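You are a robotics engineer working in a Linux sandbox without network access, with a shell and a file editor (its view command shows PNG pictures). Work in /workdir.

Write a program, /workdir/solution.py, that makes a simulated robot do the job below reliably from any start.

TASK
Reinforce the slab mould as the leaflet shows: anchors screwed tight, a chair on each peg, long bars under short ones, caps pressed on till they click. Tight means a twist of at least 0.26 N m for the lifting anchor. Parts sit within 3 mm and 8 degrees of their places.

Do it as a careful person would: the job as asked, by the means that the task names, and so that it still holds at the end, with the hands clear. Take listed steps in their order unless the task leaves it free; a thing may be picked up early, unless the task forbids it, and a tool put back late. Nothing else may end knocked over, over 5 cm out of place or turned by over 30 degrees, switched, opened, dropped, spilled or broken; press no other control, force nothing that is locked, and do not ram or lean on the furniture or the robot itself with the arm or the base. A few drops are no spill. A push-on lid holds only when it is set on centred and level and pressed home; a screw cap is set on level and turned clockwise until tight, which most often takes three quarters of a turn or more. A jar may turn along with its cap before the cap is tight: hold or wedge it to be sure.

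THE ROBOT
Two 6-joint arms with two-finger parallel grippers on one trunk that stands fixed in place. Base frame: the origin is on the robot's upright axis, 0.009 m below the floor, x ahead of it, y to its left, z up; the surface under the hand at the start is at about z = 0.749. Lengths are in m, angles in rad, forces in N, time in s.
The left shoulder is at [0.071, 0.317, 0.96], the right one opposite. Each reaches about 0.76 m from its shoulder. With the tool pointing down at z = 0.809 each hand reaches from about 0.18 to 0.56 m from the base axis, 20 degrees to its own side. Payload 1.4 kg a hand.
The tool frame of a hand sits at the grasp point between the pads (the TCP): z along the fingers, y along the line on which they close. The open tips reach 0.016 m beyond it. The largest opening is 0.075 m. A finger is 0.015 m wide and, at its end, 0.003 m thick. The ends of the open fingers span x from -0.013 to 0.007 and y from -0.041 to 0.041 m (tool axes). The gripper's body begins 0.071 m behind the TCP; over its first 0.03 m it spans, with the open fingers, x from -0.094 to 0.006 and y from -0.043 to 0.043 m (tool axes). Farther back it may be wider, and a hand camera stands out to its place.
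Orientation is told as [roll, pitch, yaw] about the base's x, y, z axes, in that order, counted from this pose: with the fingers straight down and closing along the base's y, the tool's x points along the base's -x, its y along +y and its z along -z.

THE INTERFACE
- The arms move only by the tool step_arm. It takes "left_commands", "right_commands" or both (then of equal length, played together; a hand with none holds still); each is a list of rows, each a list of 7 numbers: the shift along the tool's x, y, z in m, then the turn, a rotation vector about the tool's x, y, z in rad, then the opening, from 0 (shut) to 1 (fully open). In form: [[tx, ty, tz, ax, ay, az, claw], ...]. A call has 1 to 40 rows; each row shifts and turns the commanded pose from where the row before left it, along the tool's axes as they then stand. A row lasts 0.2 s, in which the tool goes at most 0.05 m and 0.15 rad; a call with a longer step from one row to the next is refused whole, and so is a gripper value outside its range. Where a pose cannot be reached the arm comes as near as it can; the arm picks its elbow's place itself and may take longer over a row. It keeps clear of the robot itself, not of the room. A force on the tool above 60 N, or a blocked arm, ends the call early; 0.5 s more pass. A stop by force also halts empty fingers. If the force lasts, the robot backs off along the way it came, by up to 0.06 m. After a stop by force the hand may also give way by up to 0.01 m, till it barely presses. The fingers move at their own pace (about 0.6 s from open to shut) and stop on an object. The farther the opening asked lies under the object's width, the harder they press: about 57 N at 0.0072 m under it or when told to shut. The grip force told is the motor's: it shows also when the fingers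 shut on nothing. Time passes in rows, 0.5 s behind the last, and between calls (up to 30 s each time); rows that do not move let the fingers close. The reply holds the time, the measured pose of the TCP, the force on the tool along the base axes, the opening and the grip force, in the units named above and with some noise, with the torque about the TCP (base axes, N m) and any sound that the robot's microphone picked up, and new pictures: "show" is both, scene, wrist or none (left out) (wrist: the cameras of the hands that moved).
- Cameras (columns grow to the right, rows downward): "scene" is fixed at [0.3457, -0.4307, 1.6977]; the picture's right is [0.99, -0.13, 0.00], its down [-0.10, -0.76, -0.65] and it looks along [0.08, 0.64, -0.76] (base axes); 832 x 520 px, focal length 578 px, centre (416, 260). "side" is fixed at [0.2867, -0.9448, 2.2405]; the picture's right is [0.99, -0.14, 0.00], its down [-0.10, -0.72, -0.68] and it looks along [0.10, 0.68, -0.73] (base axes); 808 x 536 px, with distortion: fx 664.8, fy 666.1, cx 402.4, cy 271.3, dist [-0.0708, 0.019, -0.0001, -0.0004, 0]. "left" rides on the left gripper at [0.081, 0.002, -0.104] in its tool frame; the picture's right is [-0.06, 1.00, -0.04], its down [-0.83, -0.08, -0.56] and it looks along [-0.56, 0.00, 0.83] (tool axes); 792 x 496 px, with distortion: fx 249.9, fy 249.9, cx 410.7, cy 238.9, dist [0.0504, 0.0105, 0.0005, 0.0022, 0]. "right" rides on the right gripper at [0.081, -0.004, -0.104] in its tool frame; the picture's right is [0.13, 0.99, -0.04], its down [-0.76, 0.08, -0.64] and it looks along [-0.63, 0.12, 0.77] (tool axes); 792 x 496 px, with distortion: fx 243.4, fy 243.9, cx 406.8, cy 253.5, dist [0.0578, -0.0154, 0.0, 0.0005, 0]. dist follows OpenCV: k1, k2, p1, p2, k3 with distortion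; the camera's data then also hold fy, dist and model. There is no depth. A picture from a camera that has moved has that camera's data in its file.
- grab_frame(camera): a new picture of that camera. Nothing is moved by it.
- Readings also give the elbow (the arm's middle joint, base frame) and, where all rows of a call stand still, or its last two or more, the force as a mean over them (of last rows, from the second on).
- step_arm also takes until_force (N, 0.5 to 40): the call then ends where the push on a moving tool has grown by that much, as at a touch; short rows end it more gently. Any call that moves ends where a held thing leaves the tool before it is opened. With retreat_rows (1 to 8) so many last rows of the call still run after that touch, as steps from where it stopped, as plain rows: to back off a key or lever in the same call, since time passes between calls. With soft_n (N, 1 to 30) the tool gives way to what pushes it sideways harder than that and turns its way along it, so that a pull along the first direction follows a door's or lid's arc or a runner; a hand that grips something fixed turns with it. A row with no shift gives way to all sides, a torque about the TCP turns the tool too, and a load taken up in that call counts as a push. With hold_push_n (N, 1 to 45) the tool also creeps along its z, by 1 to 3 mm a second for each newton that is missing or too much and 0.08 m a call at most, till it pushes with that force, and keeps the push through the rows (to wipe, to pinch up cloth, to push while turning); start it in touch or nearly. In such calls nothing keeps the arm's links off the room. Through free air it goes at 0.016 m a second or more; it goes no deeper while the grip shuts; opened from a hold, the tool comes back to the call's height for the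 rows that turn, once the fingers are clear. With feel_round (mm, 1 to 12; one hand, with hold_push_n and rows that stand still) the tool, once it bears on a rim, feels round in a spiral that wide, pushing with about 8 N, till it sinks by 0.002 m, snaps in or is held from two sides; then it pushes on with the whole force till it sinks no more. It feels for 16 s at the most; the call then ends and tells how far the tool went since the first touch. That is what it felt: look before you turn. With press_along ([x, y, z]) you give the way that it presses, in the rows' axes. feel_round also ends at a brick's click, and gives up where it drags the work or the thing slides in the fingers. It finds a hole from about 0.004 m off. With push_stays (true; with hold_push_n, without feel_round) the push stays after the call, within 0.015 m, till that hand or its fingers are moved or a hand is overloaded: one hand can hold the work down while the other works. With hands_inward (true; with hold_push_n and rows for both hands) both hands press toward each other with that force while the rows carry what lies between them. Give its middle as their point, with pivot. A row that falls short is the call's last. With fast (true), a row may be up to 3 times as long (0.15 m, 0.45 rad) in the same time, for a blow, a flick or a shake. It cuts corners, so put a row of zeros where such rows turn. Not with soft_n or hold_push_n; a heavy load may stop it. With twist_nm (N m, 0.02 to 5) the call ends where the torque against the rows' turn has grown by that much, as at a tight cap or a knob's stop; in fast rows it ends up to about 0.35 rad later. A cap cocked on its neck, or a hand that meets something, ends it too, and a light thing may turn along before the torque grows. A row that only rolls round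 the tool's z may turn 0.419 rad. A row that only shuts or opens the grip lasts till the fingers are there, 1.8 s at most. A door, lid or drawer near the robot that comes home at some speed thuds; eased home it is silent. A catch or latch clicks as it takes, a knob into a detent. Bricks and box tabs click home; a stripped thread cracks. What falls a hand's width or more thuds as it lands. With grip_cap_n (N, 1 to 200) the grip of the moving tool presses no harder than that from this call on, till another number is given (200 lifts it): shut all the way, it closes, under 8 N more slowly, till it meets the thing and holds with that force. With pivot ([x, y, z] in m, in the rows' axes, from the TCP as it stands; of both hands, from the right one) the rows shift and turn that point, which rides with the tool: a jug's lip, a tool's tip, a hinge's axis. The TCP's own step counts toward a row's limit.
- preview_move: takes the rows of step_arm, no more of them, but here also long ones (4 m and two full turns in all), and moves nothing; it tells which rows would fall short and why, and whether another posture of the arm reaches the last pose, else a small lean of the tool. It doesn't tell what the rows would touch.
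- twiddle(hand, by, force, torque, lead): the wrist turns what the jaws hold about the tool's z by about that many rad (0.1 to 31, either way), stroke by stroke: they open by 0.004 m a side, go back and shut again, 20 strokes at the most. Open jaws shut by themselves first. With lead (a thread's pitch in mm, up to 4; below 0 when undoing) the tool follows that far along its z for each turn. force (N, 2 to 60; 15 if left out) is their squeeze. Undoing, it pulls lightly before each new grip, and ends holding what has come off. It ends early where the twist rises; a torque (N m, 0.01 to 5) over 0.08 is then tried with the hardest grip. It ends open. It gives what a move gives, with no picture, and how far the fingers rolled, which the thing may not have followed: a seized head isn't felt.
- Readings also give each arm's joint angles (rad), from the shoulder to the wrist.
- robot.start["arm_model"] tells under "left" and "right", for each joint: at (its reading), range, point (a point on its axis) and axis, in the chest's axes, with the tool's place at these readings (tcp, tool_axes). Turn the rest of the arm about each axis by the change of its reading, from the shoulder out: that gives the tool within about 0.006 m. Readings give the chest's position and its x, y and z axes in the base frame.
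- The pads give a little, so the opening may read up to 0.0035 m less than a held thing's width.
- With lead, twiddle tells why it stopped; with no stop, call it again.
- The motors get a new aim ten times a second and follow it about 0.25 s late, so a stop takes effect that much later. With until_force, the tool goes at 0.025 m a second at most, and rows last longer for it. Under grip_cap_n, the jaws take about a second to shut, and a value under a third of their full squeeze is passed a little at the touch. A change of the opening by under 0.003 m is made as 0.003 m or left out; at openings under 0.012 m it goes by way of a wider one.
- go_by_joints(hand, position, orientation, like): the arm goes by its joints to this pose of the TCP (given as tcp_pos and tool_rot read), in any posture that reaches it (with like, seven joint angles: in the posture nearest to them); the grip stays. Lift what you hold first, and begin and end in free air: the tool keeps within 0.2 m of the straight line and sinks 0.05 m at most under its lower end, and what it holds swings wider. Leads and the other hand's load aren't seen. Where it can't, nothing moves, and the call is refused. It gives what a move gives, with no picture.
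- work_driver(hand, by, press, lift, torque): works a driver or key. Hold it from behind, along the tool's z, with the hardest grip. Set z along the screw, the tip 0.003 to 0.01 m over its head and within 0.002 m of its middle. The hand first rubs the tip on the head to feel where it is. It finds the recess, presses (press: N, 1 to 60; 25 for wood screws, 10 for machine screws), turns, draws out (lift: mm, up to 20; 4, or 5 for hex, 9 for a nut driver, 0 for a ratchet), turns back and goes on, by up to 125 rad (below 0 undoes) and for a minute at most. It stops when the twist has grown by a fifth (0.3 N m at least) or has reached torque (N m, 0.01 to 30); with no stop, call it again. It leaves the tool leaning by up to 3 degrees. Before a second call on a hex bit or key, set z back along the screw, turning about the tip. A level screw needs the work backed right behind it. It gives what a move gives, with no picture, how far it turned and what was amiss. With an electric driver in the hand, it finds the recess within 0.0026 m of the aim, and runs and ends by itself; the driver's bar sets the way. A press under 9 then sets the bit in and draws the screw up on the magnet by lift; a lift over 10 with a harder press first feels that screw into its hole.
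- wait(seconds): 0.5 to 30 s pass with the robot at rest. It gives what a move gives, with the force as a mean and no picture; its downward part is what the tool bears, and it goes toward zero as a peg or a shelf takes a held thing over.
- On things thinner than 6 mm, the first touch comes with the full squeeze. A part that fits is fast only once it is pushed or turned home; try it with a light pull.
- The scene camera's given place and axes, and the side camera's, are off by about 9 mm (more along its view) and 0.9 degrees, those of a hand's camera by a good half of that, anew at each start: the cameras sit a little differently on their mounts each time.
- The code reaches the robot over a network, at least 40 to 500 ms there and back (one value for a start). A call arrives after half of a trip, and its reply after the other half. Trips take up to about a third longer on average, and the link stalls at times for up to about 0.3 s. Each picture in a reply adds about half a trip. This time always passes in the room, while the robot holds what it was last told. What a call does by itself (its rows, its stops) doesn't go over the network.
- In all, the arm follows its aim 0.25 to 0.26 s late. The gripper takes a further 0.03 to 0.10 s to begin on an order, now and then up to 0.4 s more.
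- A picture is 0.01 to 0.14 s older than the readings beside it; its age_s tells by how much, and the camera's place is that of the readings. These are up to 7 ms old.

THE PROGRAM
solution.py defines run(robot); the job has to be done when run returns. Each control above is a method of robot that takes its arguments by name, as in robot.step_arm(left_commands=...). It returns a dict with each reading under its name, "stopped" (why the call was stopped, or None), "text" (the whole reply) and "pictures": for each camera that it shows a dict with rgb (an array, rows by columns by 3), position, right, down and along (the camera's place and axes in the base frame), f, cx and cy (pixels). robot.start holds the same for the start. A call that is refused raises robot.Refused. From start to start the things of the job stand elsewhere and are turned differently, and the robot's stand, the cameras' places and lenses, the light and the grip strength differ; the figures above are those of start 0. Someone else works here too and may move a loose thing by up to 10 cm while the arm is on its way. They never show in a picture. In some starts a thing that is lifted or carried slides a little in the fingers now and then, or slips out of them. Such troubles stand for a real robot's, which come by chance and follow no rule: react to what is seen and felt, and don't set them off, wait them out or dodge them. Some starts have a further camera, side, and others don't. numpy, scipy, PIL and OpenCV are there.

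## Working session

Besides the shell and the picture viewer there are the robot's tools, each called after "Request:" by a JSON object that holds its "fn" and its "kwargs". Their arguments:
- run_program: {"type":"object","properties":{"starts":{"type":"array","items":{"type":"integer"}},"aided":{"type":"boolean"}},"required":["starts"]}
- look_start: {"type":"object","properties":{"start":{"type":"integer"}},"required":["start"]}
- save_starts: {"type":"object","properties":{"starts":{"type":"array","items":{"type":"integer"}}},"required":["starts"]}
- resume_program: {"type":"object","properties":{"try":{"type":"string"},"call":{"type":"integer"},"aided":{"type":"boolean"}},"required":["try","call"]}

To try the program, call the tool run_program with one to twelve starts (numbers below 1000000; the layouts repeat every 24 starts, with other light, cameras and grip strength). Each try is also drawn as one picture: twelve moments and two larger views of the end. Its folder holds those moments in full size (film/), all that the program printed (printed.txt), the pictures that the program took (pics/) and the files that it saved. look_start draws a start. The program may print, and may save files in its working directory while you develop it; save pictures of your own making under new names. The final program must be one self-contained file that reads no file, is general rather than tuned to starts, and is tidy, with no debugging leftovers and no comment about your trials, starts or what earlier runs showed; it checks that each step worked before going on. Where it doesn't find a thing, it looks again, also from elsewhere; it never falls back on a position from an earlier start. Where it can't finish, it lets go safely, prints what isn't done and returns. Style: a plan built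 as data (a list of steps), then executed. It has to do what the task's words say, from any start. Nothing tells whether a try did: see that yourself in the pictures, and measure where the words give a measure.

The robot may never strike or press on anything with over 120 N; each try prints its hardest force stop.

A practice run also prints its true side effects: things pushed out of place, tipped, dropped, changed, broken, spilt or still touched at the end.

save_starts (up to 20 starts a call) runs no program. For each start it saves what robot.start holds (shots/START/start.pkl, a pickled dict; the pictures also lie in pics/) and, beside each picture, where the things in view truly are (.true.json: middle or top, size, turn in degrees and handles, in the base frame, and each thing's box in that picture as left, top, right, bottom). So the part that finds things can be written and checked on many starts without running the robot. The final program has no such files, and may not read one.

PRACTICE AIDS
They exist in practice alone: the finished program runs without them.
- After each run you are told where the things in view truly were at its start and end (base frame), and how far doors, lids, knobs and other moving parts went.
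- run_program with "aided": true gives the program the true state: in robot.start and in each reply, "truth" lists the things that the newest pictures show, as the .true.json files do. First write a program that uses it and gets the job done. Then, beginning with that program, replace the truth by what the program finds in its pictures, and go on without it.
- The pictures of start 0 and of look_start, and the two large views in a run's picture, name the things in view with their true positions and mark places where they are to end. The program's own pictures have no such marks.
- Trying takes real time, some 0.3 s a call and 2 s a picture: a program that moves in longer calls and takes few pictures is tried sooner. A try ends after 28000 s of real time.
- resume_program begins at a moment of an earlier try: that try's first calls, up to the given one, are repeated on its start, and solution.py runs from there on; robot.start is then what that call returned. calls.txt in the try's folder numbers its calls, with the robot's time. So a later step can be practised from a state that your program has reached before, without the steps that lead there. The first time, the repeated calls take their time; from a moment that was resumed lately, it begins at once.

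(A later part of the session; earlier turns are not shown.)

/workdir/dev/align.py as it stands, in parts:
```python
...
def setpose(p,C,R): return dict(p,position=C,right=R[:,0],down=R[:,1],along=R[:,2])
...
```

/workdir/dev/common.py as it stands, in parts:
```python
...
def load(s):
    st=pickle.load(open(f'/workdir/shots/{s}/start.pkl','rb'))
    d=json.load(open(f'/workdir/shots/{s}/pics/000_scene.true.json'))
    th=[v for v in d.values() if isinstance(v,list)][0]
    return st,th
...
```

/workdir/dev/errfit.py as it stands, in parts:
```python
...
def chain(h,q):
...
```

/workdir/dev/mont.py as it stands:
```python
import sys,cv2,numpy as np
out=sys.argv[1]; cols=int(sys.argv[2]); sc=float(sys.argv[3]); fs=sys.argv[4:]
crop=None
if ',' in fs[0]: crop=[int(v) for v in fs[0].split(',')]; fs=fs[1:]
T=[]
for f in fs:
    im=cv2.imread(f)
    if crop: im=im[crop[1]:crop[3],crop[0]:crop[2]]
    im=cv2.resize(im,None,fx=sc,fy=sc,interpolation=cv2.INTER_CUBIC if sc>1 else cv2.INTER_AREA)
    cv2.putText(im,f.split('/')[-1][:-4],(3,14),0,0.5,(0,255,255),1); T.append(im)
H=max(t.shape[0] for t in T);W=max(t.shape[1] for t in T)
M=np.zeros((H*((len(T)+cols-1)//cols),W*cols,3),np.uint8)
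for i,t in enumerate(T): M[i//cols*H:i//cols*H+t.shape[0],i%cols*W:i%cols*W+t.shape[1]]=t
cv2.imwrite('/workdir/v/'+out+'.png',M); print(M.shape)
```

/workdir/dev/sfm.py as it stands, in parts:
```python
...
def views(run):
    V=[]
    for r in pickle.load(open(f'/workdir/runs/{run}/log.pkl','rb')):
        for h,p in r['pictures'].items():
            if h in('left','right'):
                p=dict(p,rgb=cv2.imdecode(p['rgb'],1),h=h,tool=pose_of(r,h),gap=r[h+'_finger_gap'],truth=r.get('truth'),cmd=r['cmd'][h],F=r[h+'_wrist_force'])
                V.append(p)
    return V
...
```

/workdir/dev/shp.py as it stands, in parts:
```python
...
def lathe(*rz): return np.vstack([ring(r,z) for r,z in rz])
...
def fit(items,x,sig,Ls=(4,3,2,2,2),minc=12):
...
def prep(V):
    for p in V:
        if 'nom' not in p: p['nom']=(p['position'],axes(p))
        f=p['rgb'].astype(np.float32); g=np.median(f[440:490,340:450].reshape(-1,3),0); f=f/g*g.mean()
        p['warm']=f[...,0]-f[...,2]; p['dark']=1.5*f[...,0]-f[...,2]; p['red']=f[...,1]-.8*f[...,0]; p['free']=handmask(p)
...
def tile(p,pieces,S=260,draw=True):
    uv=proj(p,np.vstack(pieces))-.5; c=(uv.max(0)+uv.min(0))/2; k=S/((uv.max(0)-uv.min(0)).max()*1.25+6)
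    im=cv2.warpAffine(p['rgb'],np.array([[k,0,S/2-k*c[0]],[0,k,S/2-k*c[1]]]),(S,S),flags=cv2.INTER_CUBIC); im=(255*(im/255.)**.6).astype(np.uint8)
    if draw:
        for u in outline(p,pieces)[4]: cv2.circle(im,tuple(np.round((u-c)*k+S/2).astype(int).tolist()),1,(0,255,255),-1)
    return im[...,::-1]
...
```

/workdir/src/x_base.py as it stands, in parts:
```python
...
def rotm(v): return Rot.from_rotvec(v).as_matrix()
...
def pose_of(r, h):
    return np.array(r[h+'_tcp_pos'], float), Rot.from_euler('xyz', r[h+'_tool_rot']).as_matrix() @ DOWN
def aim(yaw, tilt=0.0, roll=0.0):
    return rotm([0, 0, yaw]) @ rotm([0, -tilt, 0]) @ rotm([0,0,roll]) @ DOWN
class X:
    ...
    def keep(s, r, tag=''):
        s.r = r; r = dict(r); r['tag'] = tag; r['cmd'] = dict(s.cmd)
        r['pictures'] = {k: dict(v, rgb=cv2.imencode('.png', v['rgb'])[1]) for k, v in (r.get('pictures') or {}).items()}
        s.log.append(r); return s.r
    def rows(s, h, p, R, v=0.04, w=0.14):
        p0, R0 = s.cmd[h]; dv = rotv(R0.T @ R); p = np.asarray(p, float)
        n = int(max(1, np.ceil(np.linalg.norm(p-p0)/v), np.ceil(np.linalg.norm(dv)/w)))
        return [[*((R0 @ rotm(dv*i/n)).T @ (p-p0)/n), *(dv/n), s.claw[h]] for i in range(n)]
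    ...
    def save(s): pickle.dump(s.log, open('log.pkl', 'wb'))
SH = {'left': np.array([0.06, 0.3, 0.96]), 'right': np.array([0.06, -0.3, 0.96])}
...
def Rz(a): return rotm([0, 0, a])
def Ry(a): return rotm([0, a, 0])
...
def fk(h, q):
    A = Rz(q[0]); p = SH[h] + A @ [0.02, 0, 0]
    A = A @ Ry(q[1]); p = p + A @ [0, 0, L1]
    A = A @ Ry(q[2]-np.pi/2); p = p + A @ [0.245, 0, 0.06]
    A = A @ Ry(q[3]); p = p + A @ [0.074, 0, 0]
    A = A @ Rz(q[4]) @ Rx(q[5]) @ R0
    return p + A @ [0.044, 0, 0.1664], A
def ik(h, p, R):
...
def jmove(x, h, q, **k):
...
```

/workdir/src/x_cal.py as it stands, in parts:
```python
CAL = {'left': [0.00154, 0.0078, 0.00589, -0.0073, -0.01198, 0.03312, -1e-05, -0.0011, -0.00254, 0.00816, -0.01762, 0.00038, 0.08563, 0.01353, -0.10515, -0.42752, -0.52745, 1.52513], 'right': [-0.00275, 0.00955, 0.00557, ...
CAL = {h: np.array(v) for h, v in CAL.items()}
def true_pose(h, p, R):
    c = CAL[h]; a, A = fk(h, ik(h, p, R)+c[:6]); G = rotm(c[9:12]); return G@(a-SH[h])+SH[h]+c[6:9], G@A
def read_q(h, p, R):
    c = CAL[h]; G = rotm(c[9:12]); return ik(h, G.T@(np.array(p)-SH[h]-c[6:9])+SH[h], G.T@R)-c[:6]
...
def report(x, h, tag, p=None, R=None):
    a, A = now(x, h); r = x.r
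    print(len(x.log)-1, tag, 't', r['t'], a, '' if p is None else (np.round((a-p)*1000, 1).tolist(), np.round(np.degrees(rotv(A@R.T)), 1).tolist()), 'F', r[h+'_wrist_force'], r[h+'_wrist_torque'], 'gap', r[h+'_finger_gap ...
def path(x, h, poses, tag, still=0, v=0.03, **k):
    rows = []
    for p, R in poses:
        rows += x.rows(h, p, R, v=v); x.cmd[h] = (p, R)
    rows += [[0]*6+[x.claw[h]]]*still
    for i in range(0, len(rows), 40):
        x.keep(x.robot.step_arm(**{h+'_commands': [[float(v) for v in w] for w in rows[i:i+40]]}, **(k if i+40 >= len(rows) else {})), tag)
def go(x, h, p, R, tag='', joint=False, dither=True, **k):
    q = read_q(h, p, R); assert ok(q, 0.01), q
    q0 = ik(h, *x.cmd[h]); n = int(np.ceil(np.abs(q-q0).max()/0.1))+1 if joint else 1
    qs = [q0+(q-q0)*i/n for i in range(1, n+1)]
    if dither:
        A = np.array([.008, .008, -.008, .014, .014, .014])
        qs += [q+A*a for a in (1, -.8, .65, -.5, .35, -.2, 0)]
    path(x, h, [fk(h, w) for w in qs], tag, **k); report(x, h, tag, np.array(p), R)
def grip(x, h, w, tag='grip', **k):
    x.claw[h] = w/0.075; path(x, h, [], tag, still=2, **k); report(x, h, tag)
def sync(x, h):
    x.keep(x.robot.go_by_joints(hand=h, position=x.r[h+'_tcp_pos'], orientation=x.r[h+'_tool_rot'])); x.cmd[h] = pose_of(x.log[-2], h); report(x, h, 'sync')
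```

View /workdir/v/a.png

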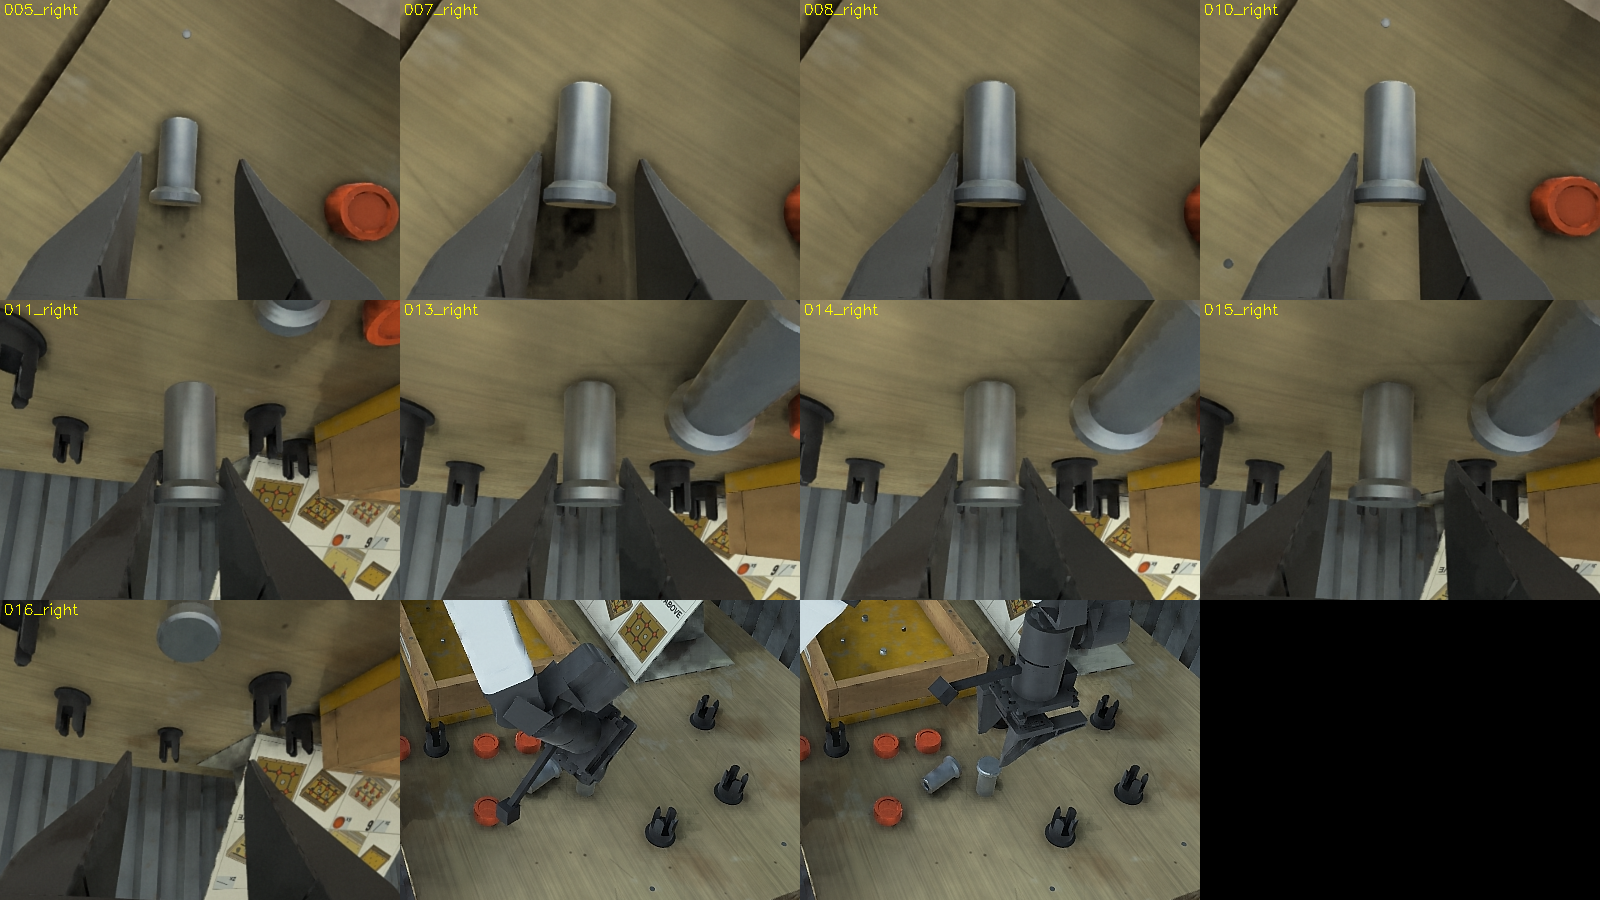

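```bash
cd /workdir/dev; cat > e1.py <<'EOF'
from shp import *
import shp
from errfit import chain
exec(open('../src/x_cal.py').read())
def calviews(run):
    V=views(run); prep(V); out=[]
    for p in V:
        a,A=true_pose(p['h'],*p['tool']); c=CAL[p['h']]; q=setpose(p,a+A@c[12:15],A@rotm(c[15:18])); q['T']=(a,A); out.append(q)
    return out
def search2(im,U,N,L):
    o=np.arange(-L-2,L+2.1,.25); Q=(U[:,None]+N[:,None]*o[None,:,None]).astype(np.float32)
    pr=cv2.remap(im,Q[...,0],Q[...,1],cv2.INTER_LINEAR); g=np.gradient(cv2.GaussianBlur(pr,(25,1),2.5),axis=1)
    gr=np.abs(g.mean(2))+1.5*(g[...,0]-g[...,2])
    j=gr[:,8:-8].argmax(1)+8; i=np.arange(len(j)); return o[j],gr[i,j]*10,0
if __name__=='__main__':
    D=[];T=[]
    for run in('005_start5','005_start6','005_start10'):
        D=[];T=[]
        for r in pickle.load(open(f'../runs/{run}/log.pkl','rb'))[2:]:
            for h in r['pictures']:
                if h not in SH: continue
                p,R=pose_of(r,h); q=ik(h,p,R); P,ax,_=chain(h,q)
                T.append(np.cross(ax,p-P)@r[h+'_wrist_force']+ax@r[h+'_wrist_torque']); D.append(q-ik(h,*r['cmd'][h]))
        D=np.array(D);T=np.array(T); print((D*T).sum(0)/(D*D).sum(0),[round(float(np.corrcoef(D[:,i],T[:,i])[0,1]),2) for i in range(6)],'\n',np.abs(D).mean(0)*1e3,D.mean(0)*1e3,np.abs(D).max(0)*1e3)
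    V=calviews('006_start10'); s=.304/.313/1000; zt=.738; shp.search=search2
    anc=lambda g:[lathe((g[0]-1,0),(g[0],1),(g[0],g[1])),lathe((g[0],g[1]),(g[2],g[3]),(g[2],g[4]),(g[2]-1,g[4]+1))]
    m1=lambda x:[v*s@(Rz(x[7])@Ry(np.pi/2-np.arctan((x[2]-x[0])/x[3]))).T+[x[5],x[6],zt+x[0]*s+x[10]] for v in anc(x)]
    m2=lambda x:[v*s+[x[8],x[9],zt+x[11]] for v in anc(x)]
    it=[(V[i],V[i]['rgb'].astype(np.float32),m) for i,m in((0,m1),(1,m1),(7,m2),(8,m2),(9,m2))]
    x=np.r_[12,47,17,51,55,.3221,-.4312,.5166,.445,-.301,0,0]
    x,r,n=fit(it,x,np.r_[np.ones(5)*.01,.01,.01,.1,.01,.01,.001,.001],Ls=(14,10,8,6,4,3)); x,r,n=fit(it,x,np.r_[np.ones(5)*2,.01,.01,.1,.01,.01,.001,.001]); print(x,r,n)
    cv2.imwrite('../v/a.png',np.hstack([tile(p,m(x),320) for p,_,m in it]))
EOF
python3 e1.py
```

```text
[ 21.3336 -24.1254  58.6015 -35.2328   1.3279   1.7036] [0.35, -0.63, 0.64, -0.29, 0.1, 0.15] 
 [ 4.3675 11.6009  8.9472  6.0867  7.4949  8.1983] [-1.0327 -0.8803  5.164  -1.675  -0.2248 -0.128 ] [ 9.788  22.0369 26.8334 15.3598 15.6146 14.5116]
[ 19.9612 -22.5872  72.785  -52.776    0.4546   3.3273] [0.34, -0.6, 0.79, -0.56, 0.09, 0.25] 
 [ 3.9617 12.9955  9.4727  7.4361  7.3648  7.5958] [-2.0917 -1.6588  2.9256 -0.5204  2.6865 -0.6113] [ 7.5296 23.3346 27.7961 16.2101 14.3452 14.3971]
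[ 20.1162 -25.4685  75.4682 -28.3929  -0.4198   0.1836] [0.29, -0.72, 0.79, -0.39, -0.03, 0.02] 
 [ 4.9606 12.4038  9.3604  6.1497  7.6359  6.2884] [-1.2864  0.2604 -0.6938  3.603  -0.2389 -0.9681] [ 9.6531 24.9219 26.2906 15.4202 14.9128 12.6963]
[13.0114 46.5744 17.1727 50.5798 54.8712  0.3179 -0.4381  0.5186  0.4493 -0.3035 -0.0007 -0.0008] 0.5 949
```

View /workdir/v/a.png

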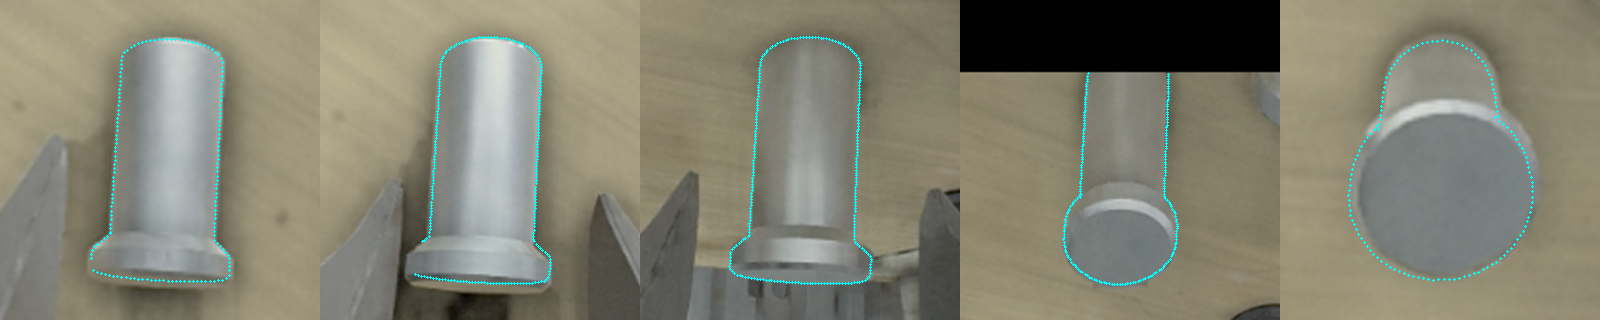

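```bash
cd /workdir; cat >> src/x_cal.py <<'EOF'
def settle(x, h, p, R, tag='settle', n=3, **k):
    q = read_q(h, p, R); A = np.array([.008, .02, -.02, .014, .014, .014])
    for i in range(n):
        qc = ik(h, *x.cmd[h]) + (q - ik(h, *pose_of(x.r, h)))*(0.8 if i else 0)
        path(x, h, [fk(h, qc+A*a) for a in (1, -.8, .65, -.5, .35, -.2, 0)], tag, **(k if i == n-1 else {})); report(x, h, tag, np.array(p), R)
def rel(x, h, d, tag, **k):
    path(x, h, [(x.cmd[h][0]+d, x.cmd[h][1])], tag, **k); report(x, h, tag)
EOF
cat > src/x3.py <<'EOF'
def run(robot):
    x = X(robot); h = 'right'; zt = .738; s = .304/.313; Z = np.array([0, 0, 1.]); x.keep(robot.start); x.claw[h] = .06/.075
    try:
        sync(x, h)
        g = np.array([.4493, -.3035, zt+0.050]); R = aim(0)
        go(x, h, g+Z*.03, R, 'pre', v=0.01)
        go(x, h, g, R, 'at', v=0.01, show='wrist')
        grip(x, h, 0, show='wrist')
        go(x, h, g+Z*.13, R, 'lift', v=0.02, dither=False, show='wrist')
        st = np.array([.4036, .018, zt+.0205+.009+.051]); R = aim(0.75)
        go(x, h, st+Z*.1, R, 'over', joint=True, dither=False)
        go(x, h, st+Z*.03, R, 'low', v=0.01, dither=False)
        settle(x, h, st+Z*.015, R, n=4, show='both')
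        rel(x, h, -Z*.03, 'touch', v=0.002, until_force=3, show='both')
        path(x, h, [], 'push', still=8, hold_push_n=6, show='both'); report(x, h, 'push')
    finally:
        x.save()
EOF
cat src/x_base.py src/x_cal.py src/x3.py > solution.py
```

```text
(no output)
```

Request:
{"fn": "resume_program", "kwargs": {"try": "runs/006_start10", "call": 15}}

```text
start 10: the program crashed; ended at 58 s after 5 calls; force stops 0; side effects: slab anchor0 is still touched; picture: runs/007_start10/film.png
truly, at the start (base frame, m): bar chair middle [0.587, -0.092, 0.761], turned -123.0 degrees; bar chair middle [0.691, -0.235, 0.761], turned -152.0 degrees; bar chair middle [0.534, -0.18, 0.761], turned 110.0 degrees; bar chair middle [0.51, -0.402, 0.761], turned -21.0 degrees; bar chair middle [0.268, -0.155, 0.761], turned 79.0 degrees; bar chair middle [0.64, -0.372, 0.761], turned -77.0 degrees; short ribbed bar middle [0.402, 0.482, 0.758], turned -90.0 degrees; short ribbed bar middle [0.402, 0.443, 0.758], turned -90.0 degrees; short ribbed bar middle [0.402, 0.404, 0.758], turned -90.0 degrees; long ribbed bar middle [0.402, 0.364, 0.758], turned -90.0 degrees; long ribbed bar middle [0.402, 0.325, 0.758], turned -90.0 degrees; chair cap middle [0.211, -0.036, 0.746], turned -106.0 degrees; chair cap middle [0.565, -0.012, 0.746], turned -86.0 degrees; chair cap middle [0.21, -0.143, 0.746], turned 177.0 degrees; chair cap middle [0.404, -0.193, 0.746], turned -13.0 degrees; chair cap middle [0.34, -0.181, 0.746], turned -121.0 degrees
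truly, at the end (base frame, m): bar chair middle [0.587, -0.092, 0.761], turned -123.0 degrees; bar chair middle [0.691, -0.235, 0.761], turned -152.0 degrees; bar chair middle [0.534, -0.18, 0.761], turned 110.0 degrees; bar chair middle [0.51, -0.402, 0.761], turned -21.0 degrees; bar chair middle [0.268, -0.155, 0.761], turned 79.0 degrees; bar chair middle [0.64, -0.372, 0.761], turned -77.0 degrees; short ribbed bar middle [0.402, 0.482, 0.758], turned -90.0 degrees; short ribbed bar middle [0.402, 0.443, 0.758], turned -90.0 degrees; short ribbed bar middle [0.402, 0.404, 0.758], turned -90.0 degrees; long ribbed bar middle [0.402, 0.364, 0.758], turned -90.0 degrees; long ribbed bar middle [0.402, 0.325, 0.758], turned -90.0 degrees; chair cap middle [0.211, -0.036, 0.746], turned -106.0 degrees; chair cap middle [0.565, -0.012, 0.746], turned -86.0 degrees; chair cap middle [0.21, -0.143, 0.746], turned 177.0 degrees; chair cap middle [0.404, -0.193, 0.746], turned -13.0 degrees; chair cap middle [0.34, -0.181, 0.746], turned -121.0 degrees
1 sync t 47.9 [ 0.4493 -0.3011  0.838 ]  F [0.5, 0.3, 1.1] [0.04, 0.03, 0.0] gap 0.0601 0.0 []
2 pre t 50.9 [ 0.4512 -0.3032  0.8201] ([1.9, 0.3, 2.1], [-0.0, -0.5, -0.1]) F [-0.3, -0.2, 0.1] [-0.02, -0.02, -0.01] gap 0.0601 0.0 []
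3 at t 54.1 [ 0.4496 -0.3035  0.7893] ([0.3, 0.0, 1.3], [-0.0, -0.2, 0.1]) F [-2.1, 0.6, 0.7] [0.0, 0.03, 0.01] gap 0.0601 0.2 []
4 grip t 55.9 [ 0.4492 -0.3038  0.7898]  F [-2.4, -0.1, -0.1] [-0.01, 0.01, -0.01] gap 0.033 53.7 []
5 lift t 58.2 [ 0.4476 -0.3032  0.9031] ([-1.7, 0.3, -14.9], [-0.1, 1.6, 0.2]) F [-3.7, 1.1, -4.3] [-0.03, -0.08, -0.02] gap 0.033 54.4 []
Traceback (most recent call last):
  File "solution.py", line 117, in run
    go(x, h, st+Z*.1, R, 'over', joint=True, dither=False)
    ~~^^^^^^^^^^^^^^^^^^^^^^^^^^^^^^^^^^^^^^^^^^^^^^^^^^^^
  File "solution.py", line 89, in go
    q = read_q(h, p, R); assert ok(q, 0.01), q
  File "solution.py", line 73, in read_q
    c = CAL[h]; G = rotm(c[9:12]); return ik(h, G.T@(np.array(p)-SH[h]-c[6:9])+SH[h], G.T@R)-c[:6]
                                          ~~~~~~~~~~~~~~~~~~~~~~~~~~~~~~~~~~~~~~~~~~~~~~~~~~^~~~~~
TypeError: unsupported operand type(s) for -: 'NoneType' and 'float'
```

```bash
cd /workdir; tail -3 runs/007_start10/calls.txt; cat > src/x3.py <<'EOF'
def run(robot):
    x = X(robot); h = 'right'; zt = .738; s = .304/.313; Z = np.array([0, 0, 1.]); x.keep(robot.start); x.claw[h] = 0
    try:
        sync(x, h)
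        st = np.array([.4036, .018, zt+.0205+.009+.051]); R = aim(0.75)
        go(x, h, st+Z*.1, aim(.75, .3), 'over', joint=True, dither=False)
        go(x, h, st+Z*.04, R, 'low', joint=True, dither=False)
        settle(x, h, st+Z*.015, R, n=4, show='both')
        rel(x, h, -Z*.04, 'touch', v=0.002, until_force=3, show='both')
        path(x, h, [], 'push', still=8, hold_push_n=6, show='both'); report(x, h, 'push')
        path(x, h, [], 'feel', still=8, hold_push_n=8, feel_round=4, show='both'); report(x, h, 'feel')
        for i in range(2):
            x.keep(robot.twiddle(hand=h, by=12, force=40, torque=0.4, lead=1.75)); report(x, h, 'twiddle')
            r = robot.grab_frame(camera=h)
    finally:
        x.save()
EOF
cat src/x_base.py src/x_cal.py src/x3.py > solution.py
```

```text
18 54.1 s step_arm
19 55.9 s step_arm
20 58.2 s step_arm
```

Request:
{"fn": "resume_program", "kwargs": {"try": "runs/007_start10", "call": 20}}

```text
start 10: the program ran to its end; ended at 157 s after 14 calls; force stops 0; side effects: slab anchor0 is still touched; picture: runs/008_start10/film.png
truly, at the start (base frame, m): bar chair middle [0.587, -0.092, 0.761], turned -123.0 degrees; bar chair middle [0.691, -0.235, 0.761], turned -152.0 degrees; bar chair middle [0.534, -0.18, 0.761], turned 110.0 degrees; bar chair middle [0.51, -0.402, 0.761], turned -21.0 degrees; bar chair middle [0.268, -0.155, 0.761], turned 79.0 degrees; bar chair middle [0.64, -0.372, 0.761], turned -77.0 degrees; short ribbed bar middle [0.402, 0.482, 0.758], turned -90.0 degrees; short ribbed bar middle [0.402, 0.443, 0.758], turned -90.0 degrees; short ribbed bar middle [0.402, 0.404, 0.758], turned -90.0 degrees; long ribbed bar middle [0.402, 0.364, 0.758], turned -90.0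 degrees; long ribbed bar middle [0.402, 0.325, 0.758], turned -90.0 degrees; chair cap middle [0.211, -0.036, 0.746], turned -106.0 degrees; chair cap middle [0.565, -0.012, 0.746], turned -86.0 degrees; chair cap middle [0.21, -0.143, 0.746], turned 177.0 degrees; chair cap middle [0.404, -0.193, 0.746], turned -13.0 degrees; chair cap middle [0.34, -0.181, 0.746], turned -121.0 degrees
truly, at the end (base frame, m): bar chair middle [0.587, -0.092, 0.761], turned -123.0 degrees; bar chair middle [0.691, -0.235, 0.761], turned -152.0 degrees; bar chair middle [0.534, -0.18, 0.761], turned 110.0 degrees; bar chair middle [0.51, -0.402, 0.761], turned -21.0 degrees; bar chair middle [0.268, -0.155, 0.761], turned 79.0 degrees; bar chair middle [0.64, -0.372, 0.761], turned -77.0 degrees; short ribbed bar middle [0.402, 0.482, 0.758], turned -90.0 degrees; short ribbed bar middle [0.402, 0.443, 0.758], turned -90.0 degrees; short ribbed bar middle [0.402, 0.404, 0.758], turned -90.0 degrees; long ribbed bar middle [0.402, 0.364, 0.758], turned -90.0 degrees; long ribbed bar middle [0.402, 0.325, 0.758], turned -90.0 degrees; chair cap middle [0.211, -0.036, 0.746], turned -106.0 degrees; chair cap middle [0.565, -0.012, 0.746], turned -86.0 degrees; chair cap middle [0.21, -0.143, 0.746], turned 177.0 degrees; chair cap middle [0.404, -0.193, 0.746], turned -13.0 degrees; chair cap middle [0.34, -0.181, 0.746], turned -121.0 degrees
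1 sync t 59.4 [ 0.4491 -0.303   0.9022]  F [3.1, 0.8, -0.9] [-0.01, 0.03, 0.01] gap 0.033 53.7 []
2 over t 63.8 [0.3995 0.0111 0.9111] ([-4.1, -6.9, -7.4], [-1.2, 1.5, -0.3]) F [-4.8, -4.9, -4.8] [0.01, -0.02, 0.04] gap 0.033 54.3 []
3 low t 66.2 [0.4051 0.0175 0.8553] ([1.5, -0.5, -3.2], [0.2, -0.1, -0.2]) F [1.3, 1.9, -2.1] [0.03, 0.01, -0.04] gap 0.033 53.9 []
4 settle t 68.3 [0.4036 0.0182 0.8523] ([0.0, 0.2, 18.8], [-0.4, 0.4, -0.1]) F [0.6, 0.4, -1.1] [-0.04, 0.01, -0.01] gap 0.033 53.8 []
5 settle t 70.5 [0.4023 0.0165 0.8285] ([-1.3, -1.5, -5.0], [-0.8, 0.7, 0.0]) F [4.0, 3.6, -2.6] [-0.01, 0.03, -0.01] gap 0.033 53.7 []
6 settle t 72.8 [0.403  0.0183 0.833 ] ([-0.6, 0.3, -0.5], [0.1, 0.1, 0.2]) F [8.4, 8.9, -2.1] [-0.01, 0.0, -0.01] gap 0.033 53.6 []
7 settle t 75.2 [0.4044 0.0194 0.8377] ([0.8, 1.4, 4.2], [0.5, -0.5, 0.0]) F [7.1, 6.4, -2.6] [-0.05, 0.04, -0.02] gap 0.033 54.3 []
8 touch t 76.9 [0.4047 0.0186 0.8295]  F [2.1, 3.7, -1.3] [-0.03, 0.02, -0.01] gap 0.033 54.1 ["stopped in row 3 (right hand): the force on the tool changed by as much as was asked; the commanded pose now lies on the row's line, as far along as the tool got"]
9 push t 79.6 [0.4047 0.0182 0.8189]  F [5.6, 5.0, 2.9] [-0.15, 0.25, 0.04] gap 0.033 53.7 []
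10 feel t 97.2 [0.4055 0.0177 0.8176]  F [-1.5, -0.6, 6.3] [0.06, -0.08, -0.03] gap 0.033 53.9 ['the right tool went since the first touch: [0.0001, 0.0, -0.0002]']
11 twiddle t 129.8 [0.4059 0.012  0.8039]  F [6.0, 5.8, 0.7] [-0.28, 0.3, 0.01] gap 0.0316 31.8 ['fingers rolled: 1.798', 'strokes: 5', 'stopped: the arm has no room for the strokes']
12 twiddle t 156.0 [0.4067 0.0071 0.792 ]  F [-0.7, 2.0, -0.5] [0.0, -0.07, 0.0] gap 0.03 36.1 ['fingers rolled: 0.052', 'strokes: 3', 'stopped: the arm has no room for the strokes']
```

```bash
cd /workdir/runs/008_start10/pics; ls *.png | tr '\n' ' '; python3 /workdir/dev/mont.py a 4 1 200,60,600,360 $(ls *_right.png | tail -n 6); python3 - <<'EOF'
import cv2,glob
a=cv2.imread('/workdir/v/a.png')
for i,f in enumerate(sorted(glob.glob('*_scene.png'))[-3::2]): a[300:600,800+400*i:1200+400*i]=cv2.resize(cv2.imread(f)[160:260,350:483],(400,300))
cv2.imwrite('/workdir/v/a.png',a)
EOF
```

```text
030_right.png 040_right.png 040_scene.png 041_right.png 041_scene.png 042_right.png 042_scene.png 043_right.png 043_scene.png 046_right.png 049_right.png (600, 1600, 3)
```

View /workdir/v/a.png

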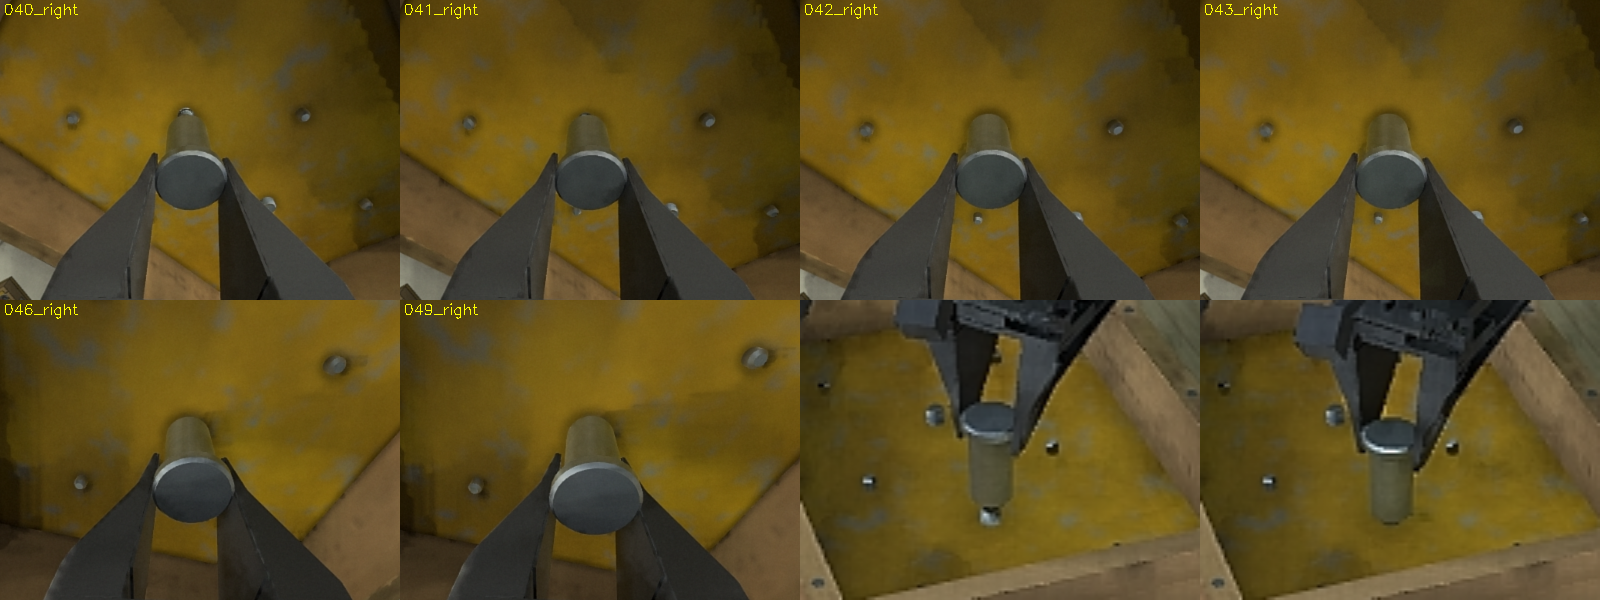

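```bash
cd /workdir; cat > src/x4.py <<'EOF'
def run(robot):
    x = X(robot); rng = np.random.default_rng(0)
    try:
        for q in ([.3, .1, 1.7, 1.3, 0, 0], [.3, .9, 1.0, 1.2, 0.1, .5], [.9, 1.3, .55, .5, 0, 0]):
            Q = {'left': np.array(q), 'right': np.array(q)*[-1, 1, 1, 1, -1, -1]}
            for h in Q: jmove(x, h, Q[h])
            d = {h: np.zeros(6) for h in Q}; v = dict(d)
            for i in range(60):
                k = {}
                for h in Q:
                    v[h] = 0.5*v[h] + rng.normal(size=6)*rng.choice([.002, .006, .015]) - .08*d[h]; d[h] = d[h] + v[h]
                    p, R = fk(h, Q[h]+d[h]); k[h+'_commands'] = [[float(a) for a in w] for w in x.rows(h, p, R, v=.008)+[[0]*6+[1]]]; x.cmd[h] = (p, R)
                x.keep(robot.step_arm(**k), 'id')
    finally:
        x.save()
    print(' '*2500)
EOF
cat src/x_base.py src/x4.py > solution.py
```

```text
(no output)
```

Request:
{"fn": "run_program", "kwargs": {"starts": [10,5], "aided": true}}

```text
start 10: the program crashed; ended at 12 s after 7 calls; force stops 0; side effects: none; picture: runs/009_start10/film.png
truly, at the start (base frame, m): bar chair middle [0.587, -0.092, 0.761], turned -123.0 degrees; bar chair middle [0.691, -0.235, 0.761], turned -152.0 degrees; bar chair middle [0.534, -0.18, 0.761], turned 110.0 degrees; bar chair middle [0.51, -0.402, 0.761], turned -21.0 degrees; bar chair middle [0.268, -0.155, 0.761], turned 79.0 degrees; bar chair middle [0.64, -0.372, 0.761], turned -77.0 degrees; short ribbed bar middle [0.402, 0.482, 0.758], turned -90.0 degrees; short ribbed bar middle [0.402, 0.443, 0.758], turned -90.0 degrees; short ribbed bar middle [0.402, 0.404, 0.758], turned -90.0 degrees; long ribbed bar middle [0.402, 0.364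, 0.758], turned -90.0 degrees; long ribbed bar middle [0.402, 0.325, 0.758], turned -90.0 degrees; chair cap middle [0.211, -0.036, 0.746], turned -106.0 degrees; chair cap middle [0.565, -0.012, 0.746], turned -86.0 degrees; chair cap middle [0.21, -0.143, 0.746], turned 177.0 degrees; chair cap middle [0.404, -0.193, 0.746], turned -13.0 degrees; chair cap middle [0.34, -0.181, 0.746], turned -121.0 degrees
truly, at the end (base frame, m): bar chair middle [0.587, -0.092, 0.761], turned -123.0 degrees; bar chair middle [0.691, -0.235, 0.761], turned -152.0 degrees; bar chair middle [0.534, -0.18, 0.761], turned 110.0 degrees; bar chair middle [0.51, -0.402, 0.761], turned -21.0 degrees; bar chair middle [0.268, -0.155, 0.761], turned 79.0 degrees; bar chair middle [0.64, -0.372, 0.761], turned -77.0 degrees; short ribbed bar middle [0.402, 0.482, 0.758], turned -90.0 degrees; short ribbed bar middle [0.402, 0.443, 0.758], turned -90.0 degrees; short ribbed bar middle [0.402, 0.404, 0.758], turned -90.0 degrees; long ribbed bar middle [0.402, 0.364, 0.758], turned -90.0 degrees; long ribbed bar middle [0.402, 0.325, 0.758], turned -90.0 degrees; chair cap middle [0.211, -0.036, 0.746], turned -106.0 degrees; chair cap middle [0.565, -0.012, 0.746], turned -86.0 degrees; chair cap middle [0.21, -0.143, 0.746], turned 177.0 degrees; chair cap middle [0.404, -0.193, 0.746], turned -13.0 degrees; chair cap middle [0.34, -0.181, 0.746], turned -121.0 degrees
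0  t 4.5 err [ 1.3038 -0.099  -0.0258] [ 0.0033  0.0131 -0.0007] F [3.4, 0.1, 0.8] None
1  t 9.3 err [ 0.6038  0.099  -1.7258] [-0.0012  0.0062 -0.0021] F [4.2, 0.0, 2.0] None
Traceback (most recent call last):
  File "solution.py", line 80, in run
    x.keep(robot.step_arm(**k), 'id')
           ~~~~~~~~~~~~~~^^^^^
Refused: give rows for one hand, or as many for the one as for the other

start 5: the program crashed; ended at 11 s after 7 calls; force stops 0; side effects: none; picture: runs/009_start5/film.png
truly, at the start (base frame, m): bar chair middle [0.581, 0.042, 0.762], turned 20.0 degrees; bar chair middle [0.628, -0.013, 0.762], turned 41.0 degrees; bar chair middle [0.45, -0.507, 0.762], turned 90.0 degrees; bar chair middle [0.249, -0.306, 0.762], turned 108.0 degrees; bar chair middle [0.606, -0.281, 0.762], turned 0.0 degrees; bar chair middle [0.274, -0.382, 0.762], turned 56.0 degrees; short ribbed bar middle [0.368, 0.406, 0.759], turned -85.0 degrees; short ribbed bar middle [0.371, 0.364, 0.759], turned -85.0 degrees; short ribbed bar middle [0.375, 0.323, 0.759], turned -85.0 degrees; long ribbed bar middle [0.378, 0.282, 0.759], turned -85.0 degrees; long ribbed bar middle [0.381, 0.24, 0.759], turned -85.0 degrees; chair cap middle [0.662, -0.41, 0.746], turned -95.0 degrees; chair cap middle [0.414, -0.231, 0.746], turned 122.0 degrees; chair cap middle [0.394, -0.37, 0.746], turned -102.0 degrees; chair cap middle [0.619, -0.161, 0.746], turned 163.0 degrees; chair cap middle [0.438, -0.333, 0.746], turned 77.0 degrees
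truly, at the end (base frame, m): bar chair middle [0.581, 0.042, 0.762], turned 20.0 degrees; bar chair middle [0.628, -0.013, 0.762], turned 41.0 degrees; bar chair middle [0.45, -0.507, 0.762], turned 90.0 degrees; bar chair middle [0.249, -0.306, 0.762], turned 108.0 degrees; bar chair middle [0.606, -0.281, 0.762], turned 0.0 degrees; bar chair middle [0.274, -0.382, 0.762], turned 56.0 degrees; short ribbed bar middle [0.368, 0.406, 0.759], turned -85.0 degrees; short ribbed bar middle [0.371, 0.364, 0.759], turned -85.0 degrees; short ribbed bar middle [0.375, 0.323, 0.759], turned -85.0 degrees; long ribbed bar middle [0.378, 0.282, 0.759], turned -85.0 degrees; long ribbed bar middle [0.381, 0.24, 0.759], turned -85.0 degrees; chair cap middle [0.662, -0.41, 0.746], turned -95.0 degrees; chair cap middle [0.414, -0.231, 0.746], turned 122.0 degrees; chair cap middle [0.394, -0.37, 0.746], turned -102.0 degrees; chair cap middle [0.619, -0.161, 0.746], turned 163.0 degrees; chair cap middle [0.438, -0.333, 0.746], turned 77.0 degrees
0  t 5.6 err [ 1.9038 -0.999  -0.8258] [0.0055 0.0128 0.0003] F [4.8, 1.0, 1.7] None
1  t 9.1 err [-5.8962 -0.801   0.4742] [-0.      0.0101  0.0029] F [-3.0, 0.2, -1.1] None
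Traceback (most recent call last):
  File "solution.py", line 80, in run
    x.keep(robot.step_arm(**k), 'id')
           ~~~~~~~~~~~~~~^^^^^
Refused: give rows for one hand, or as many for the one as for the other
```

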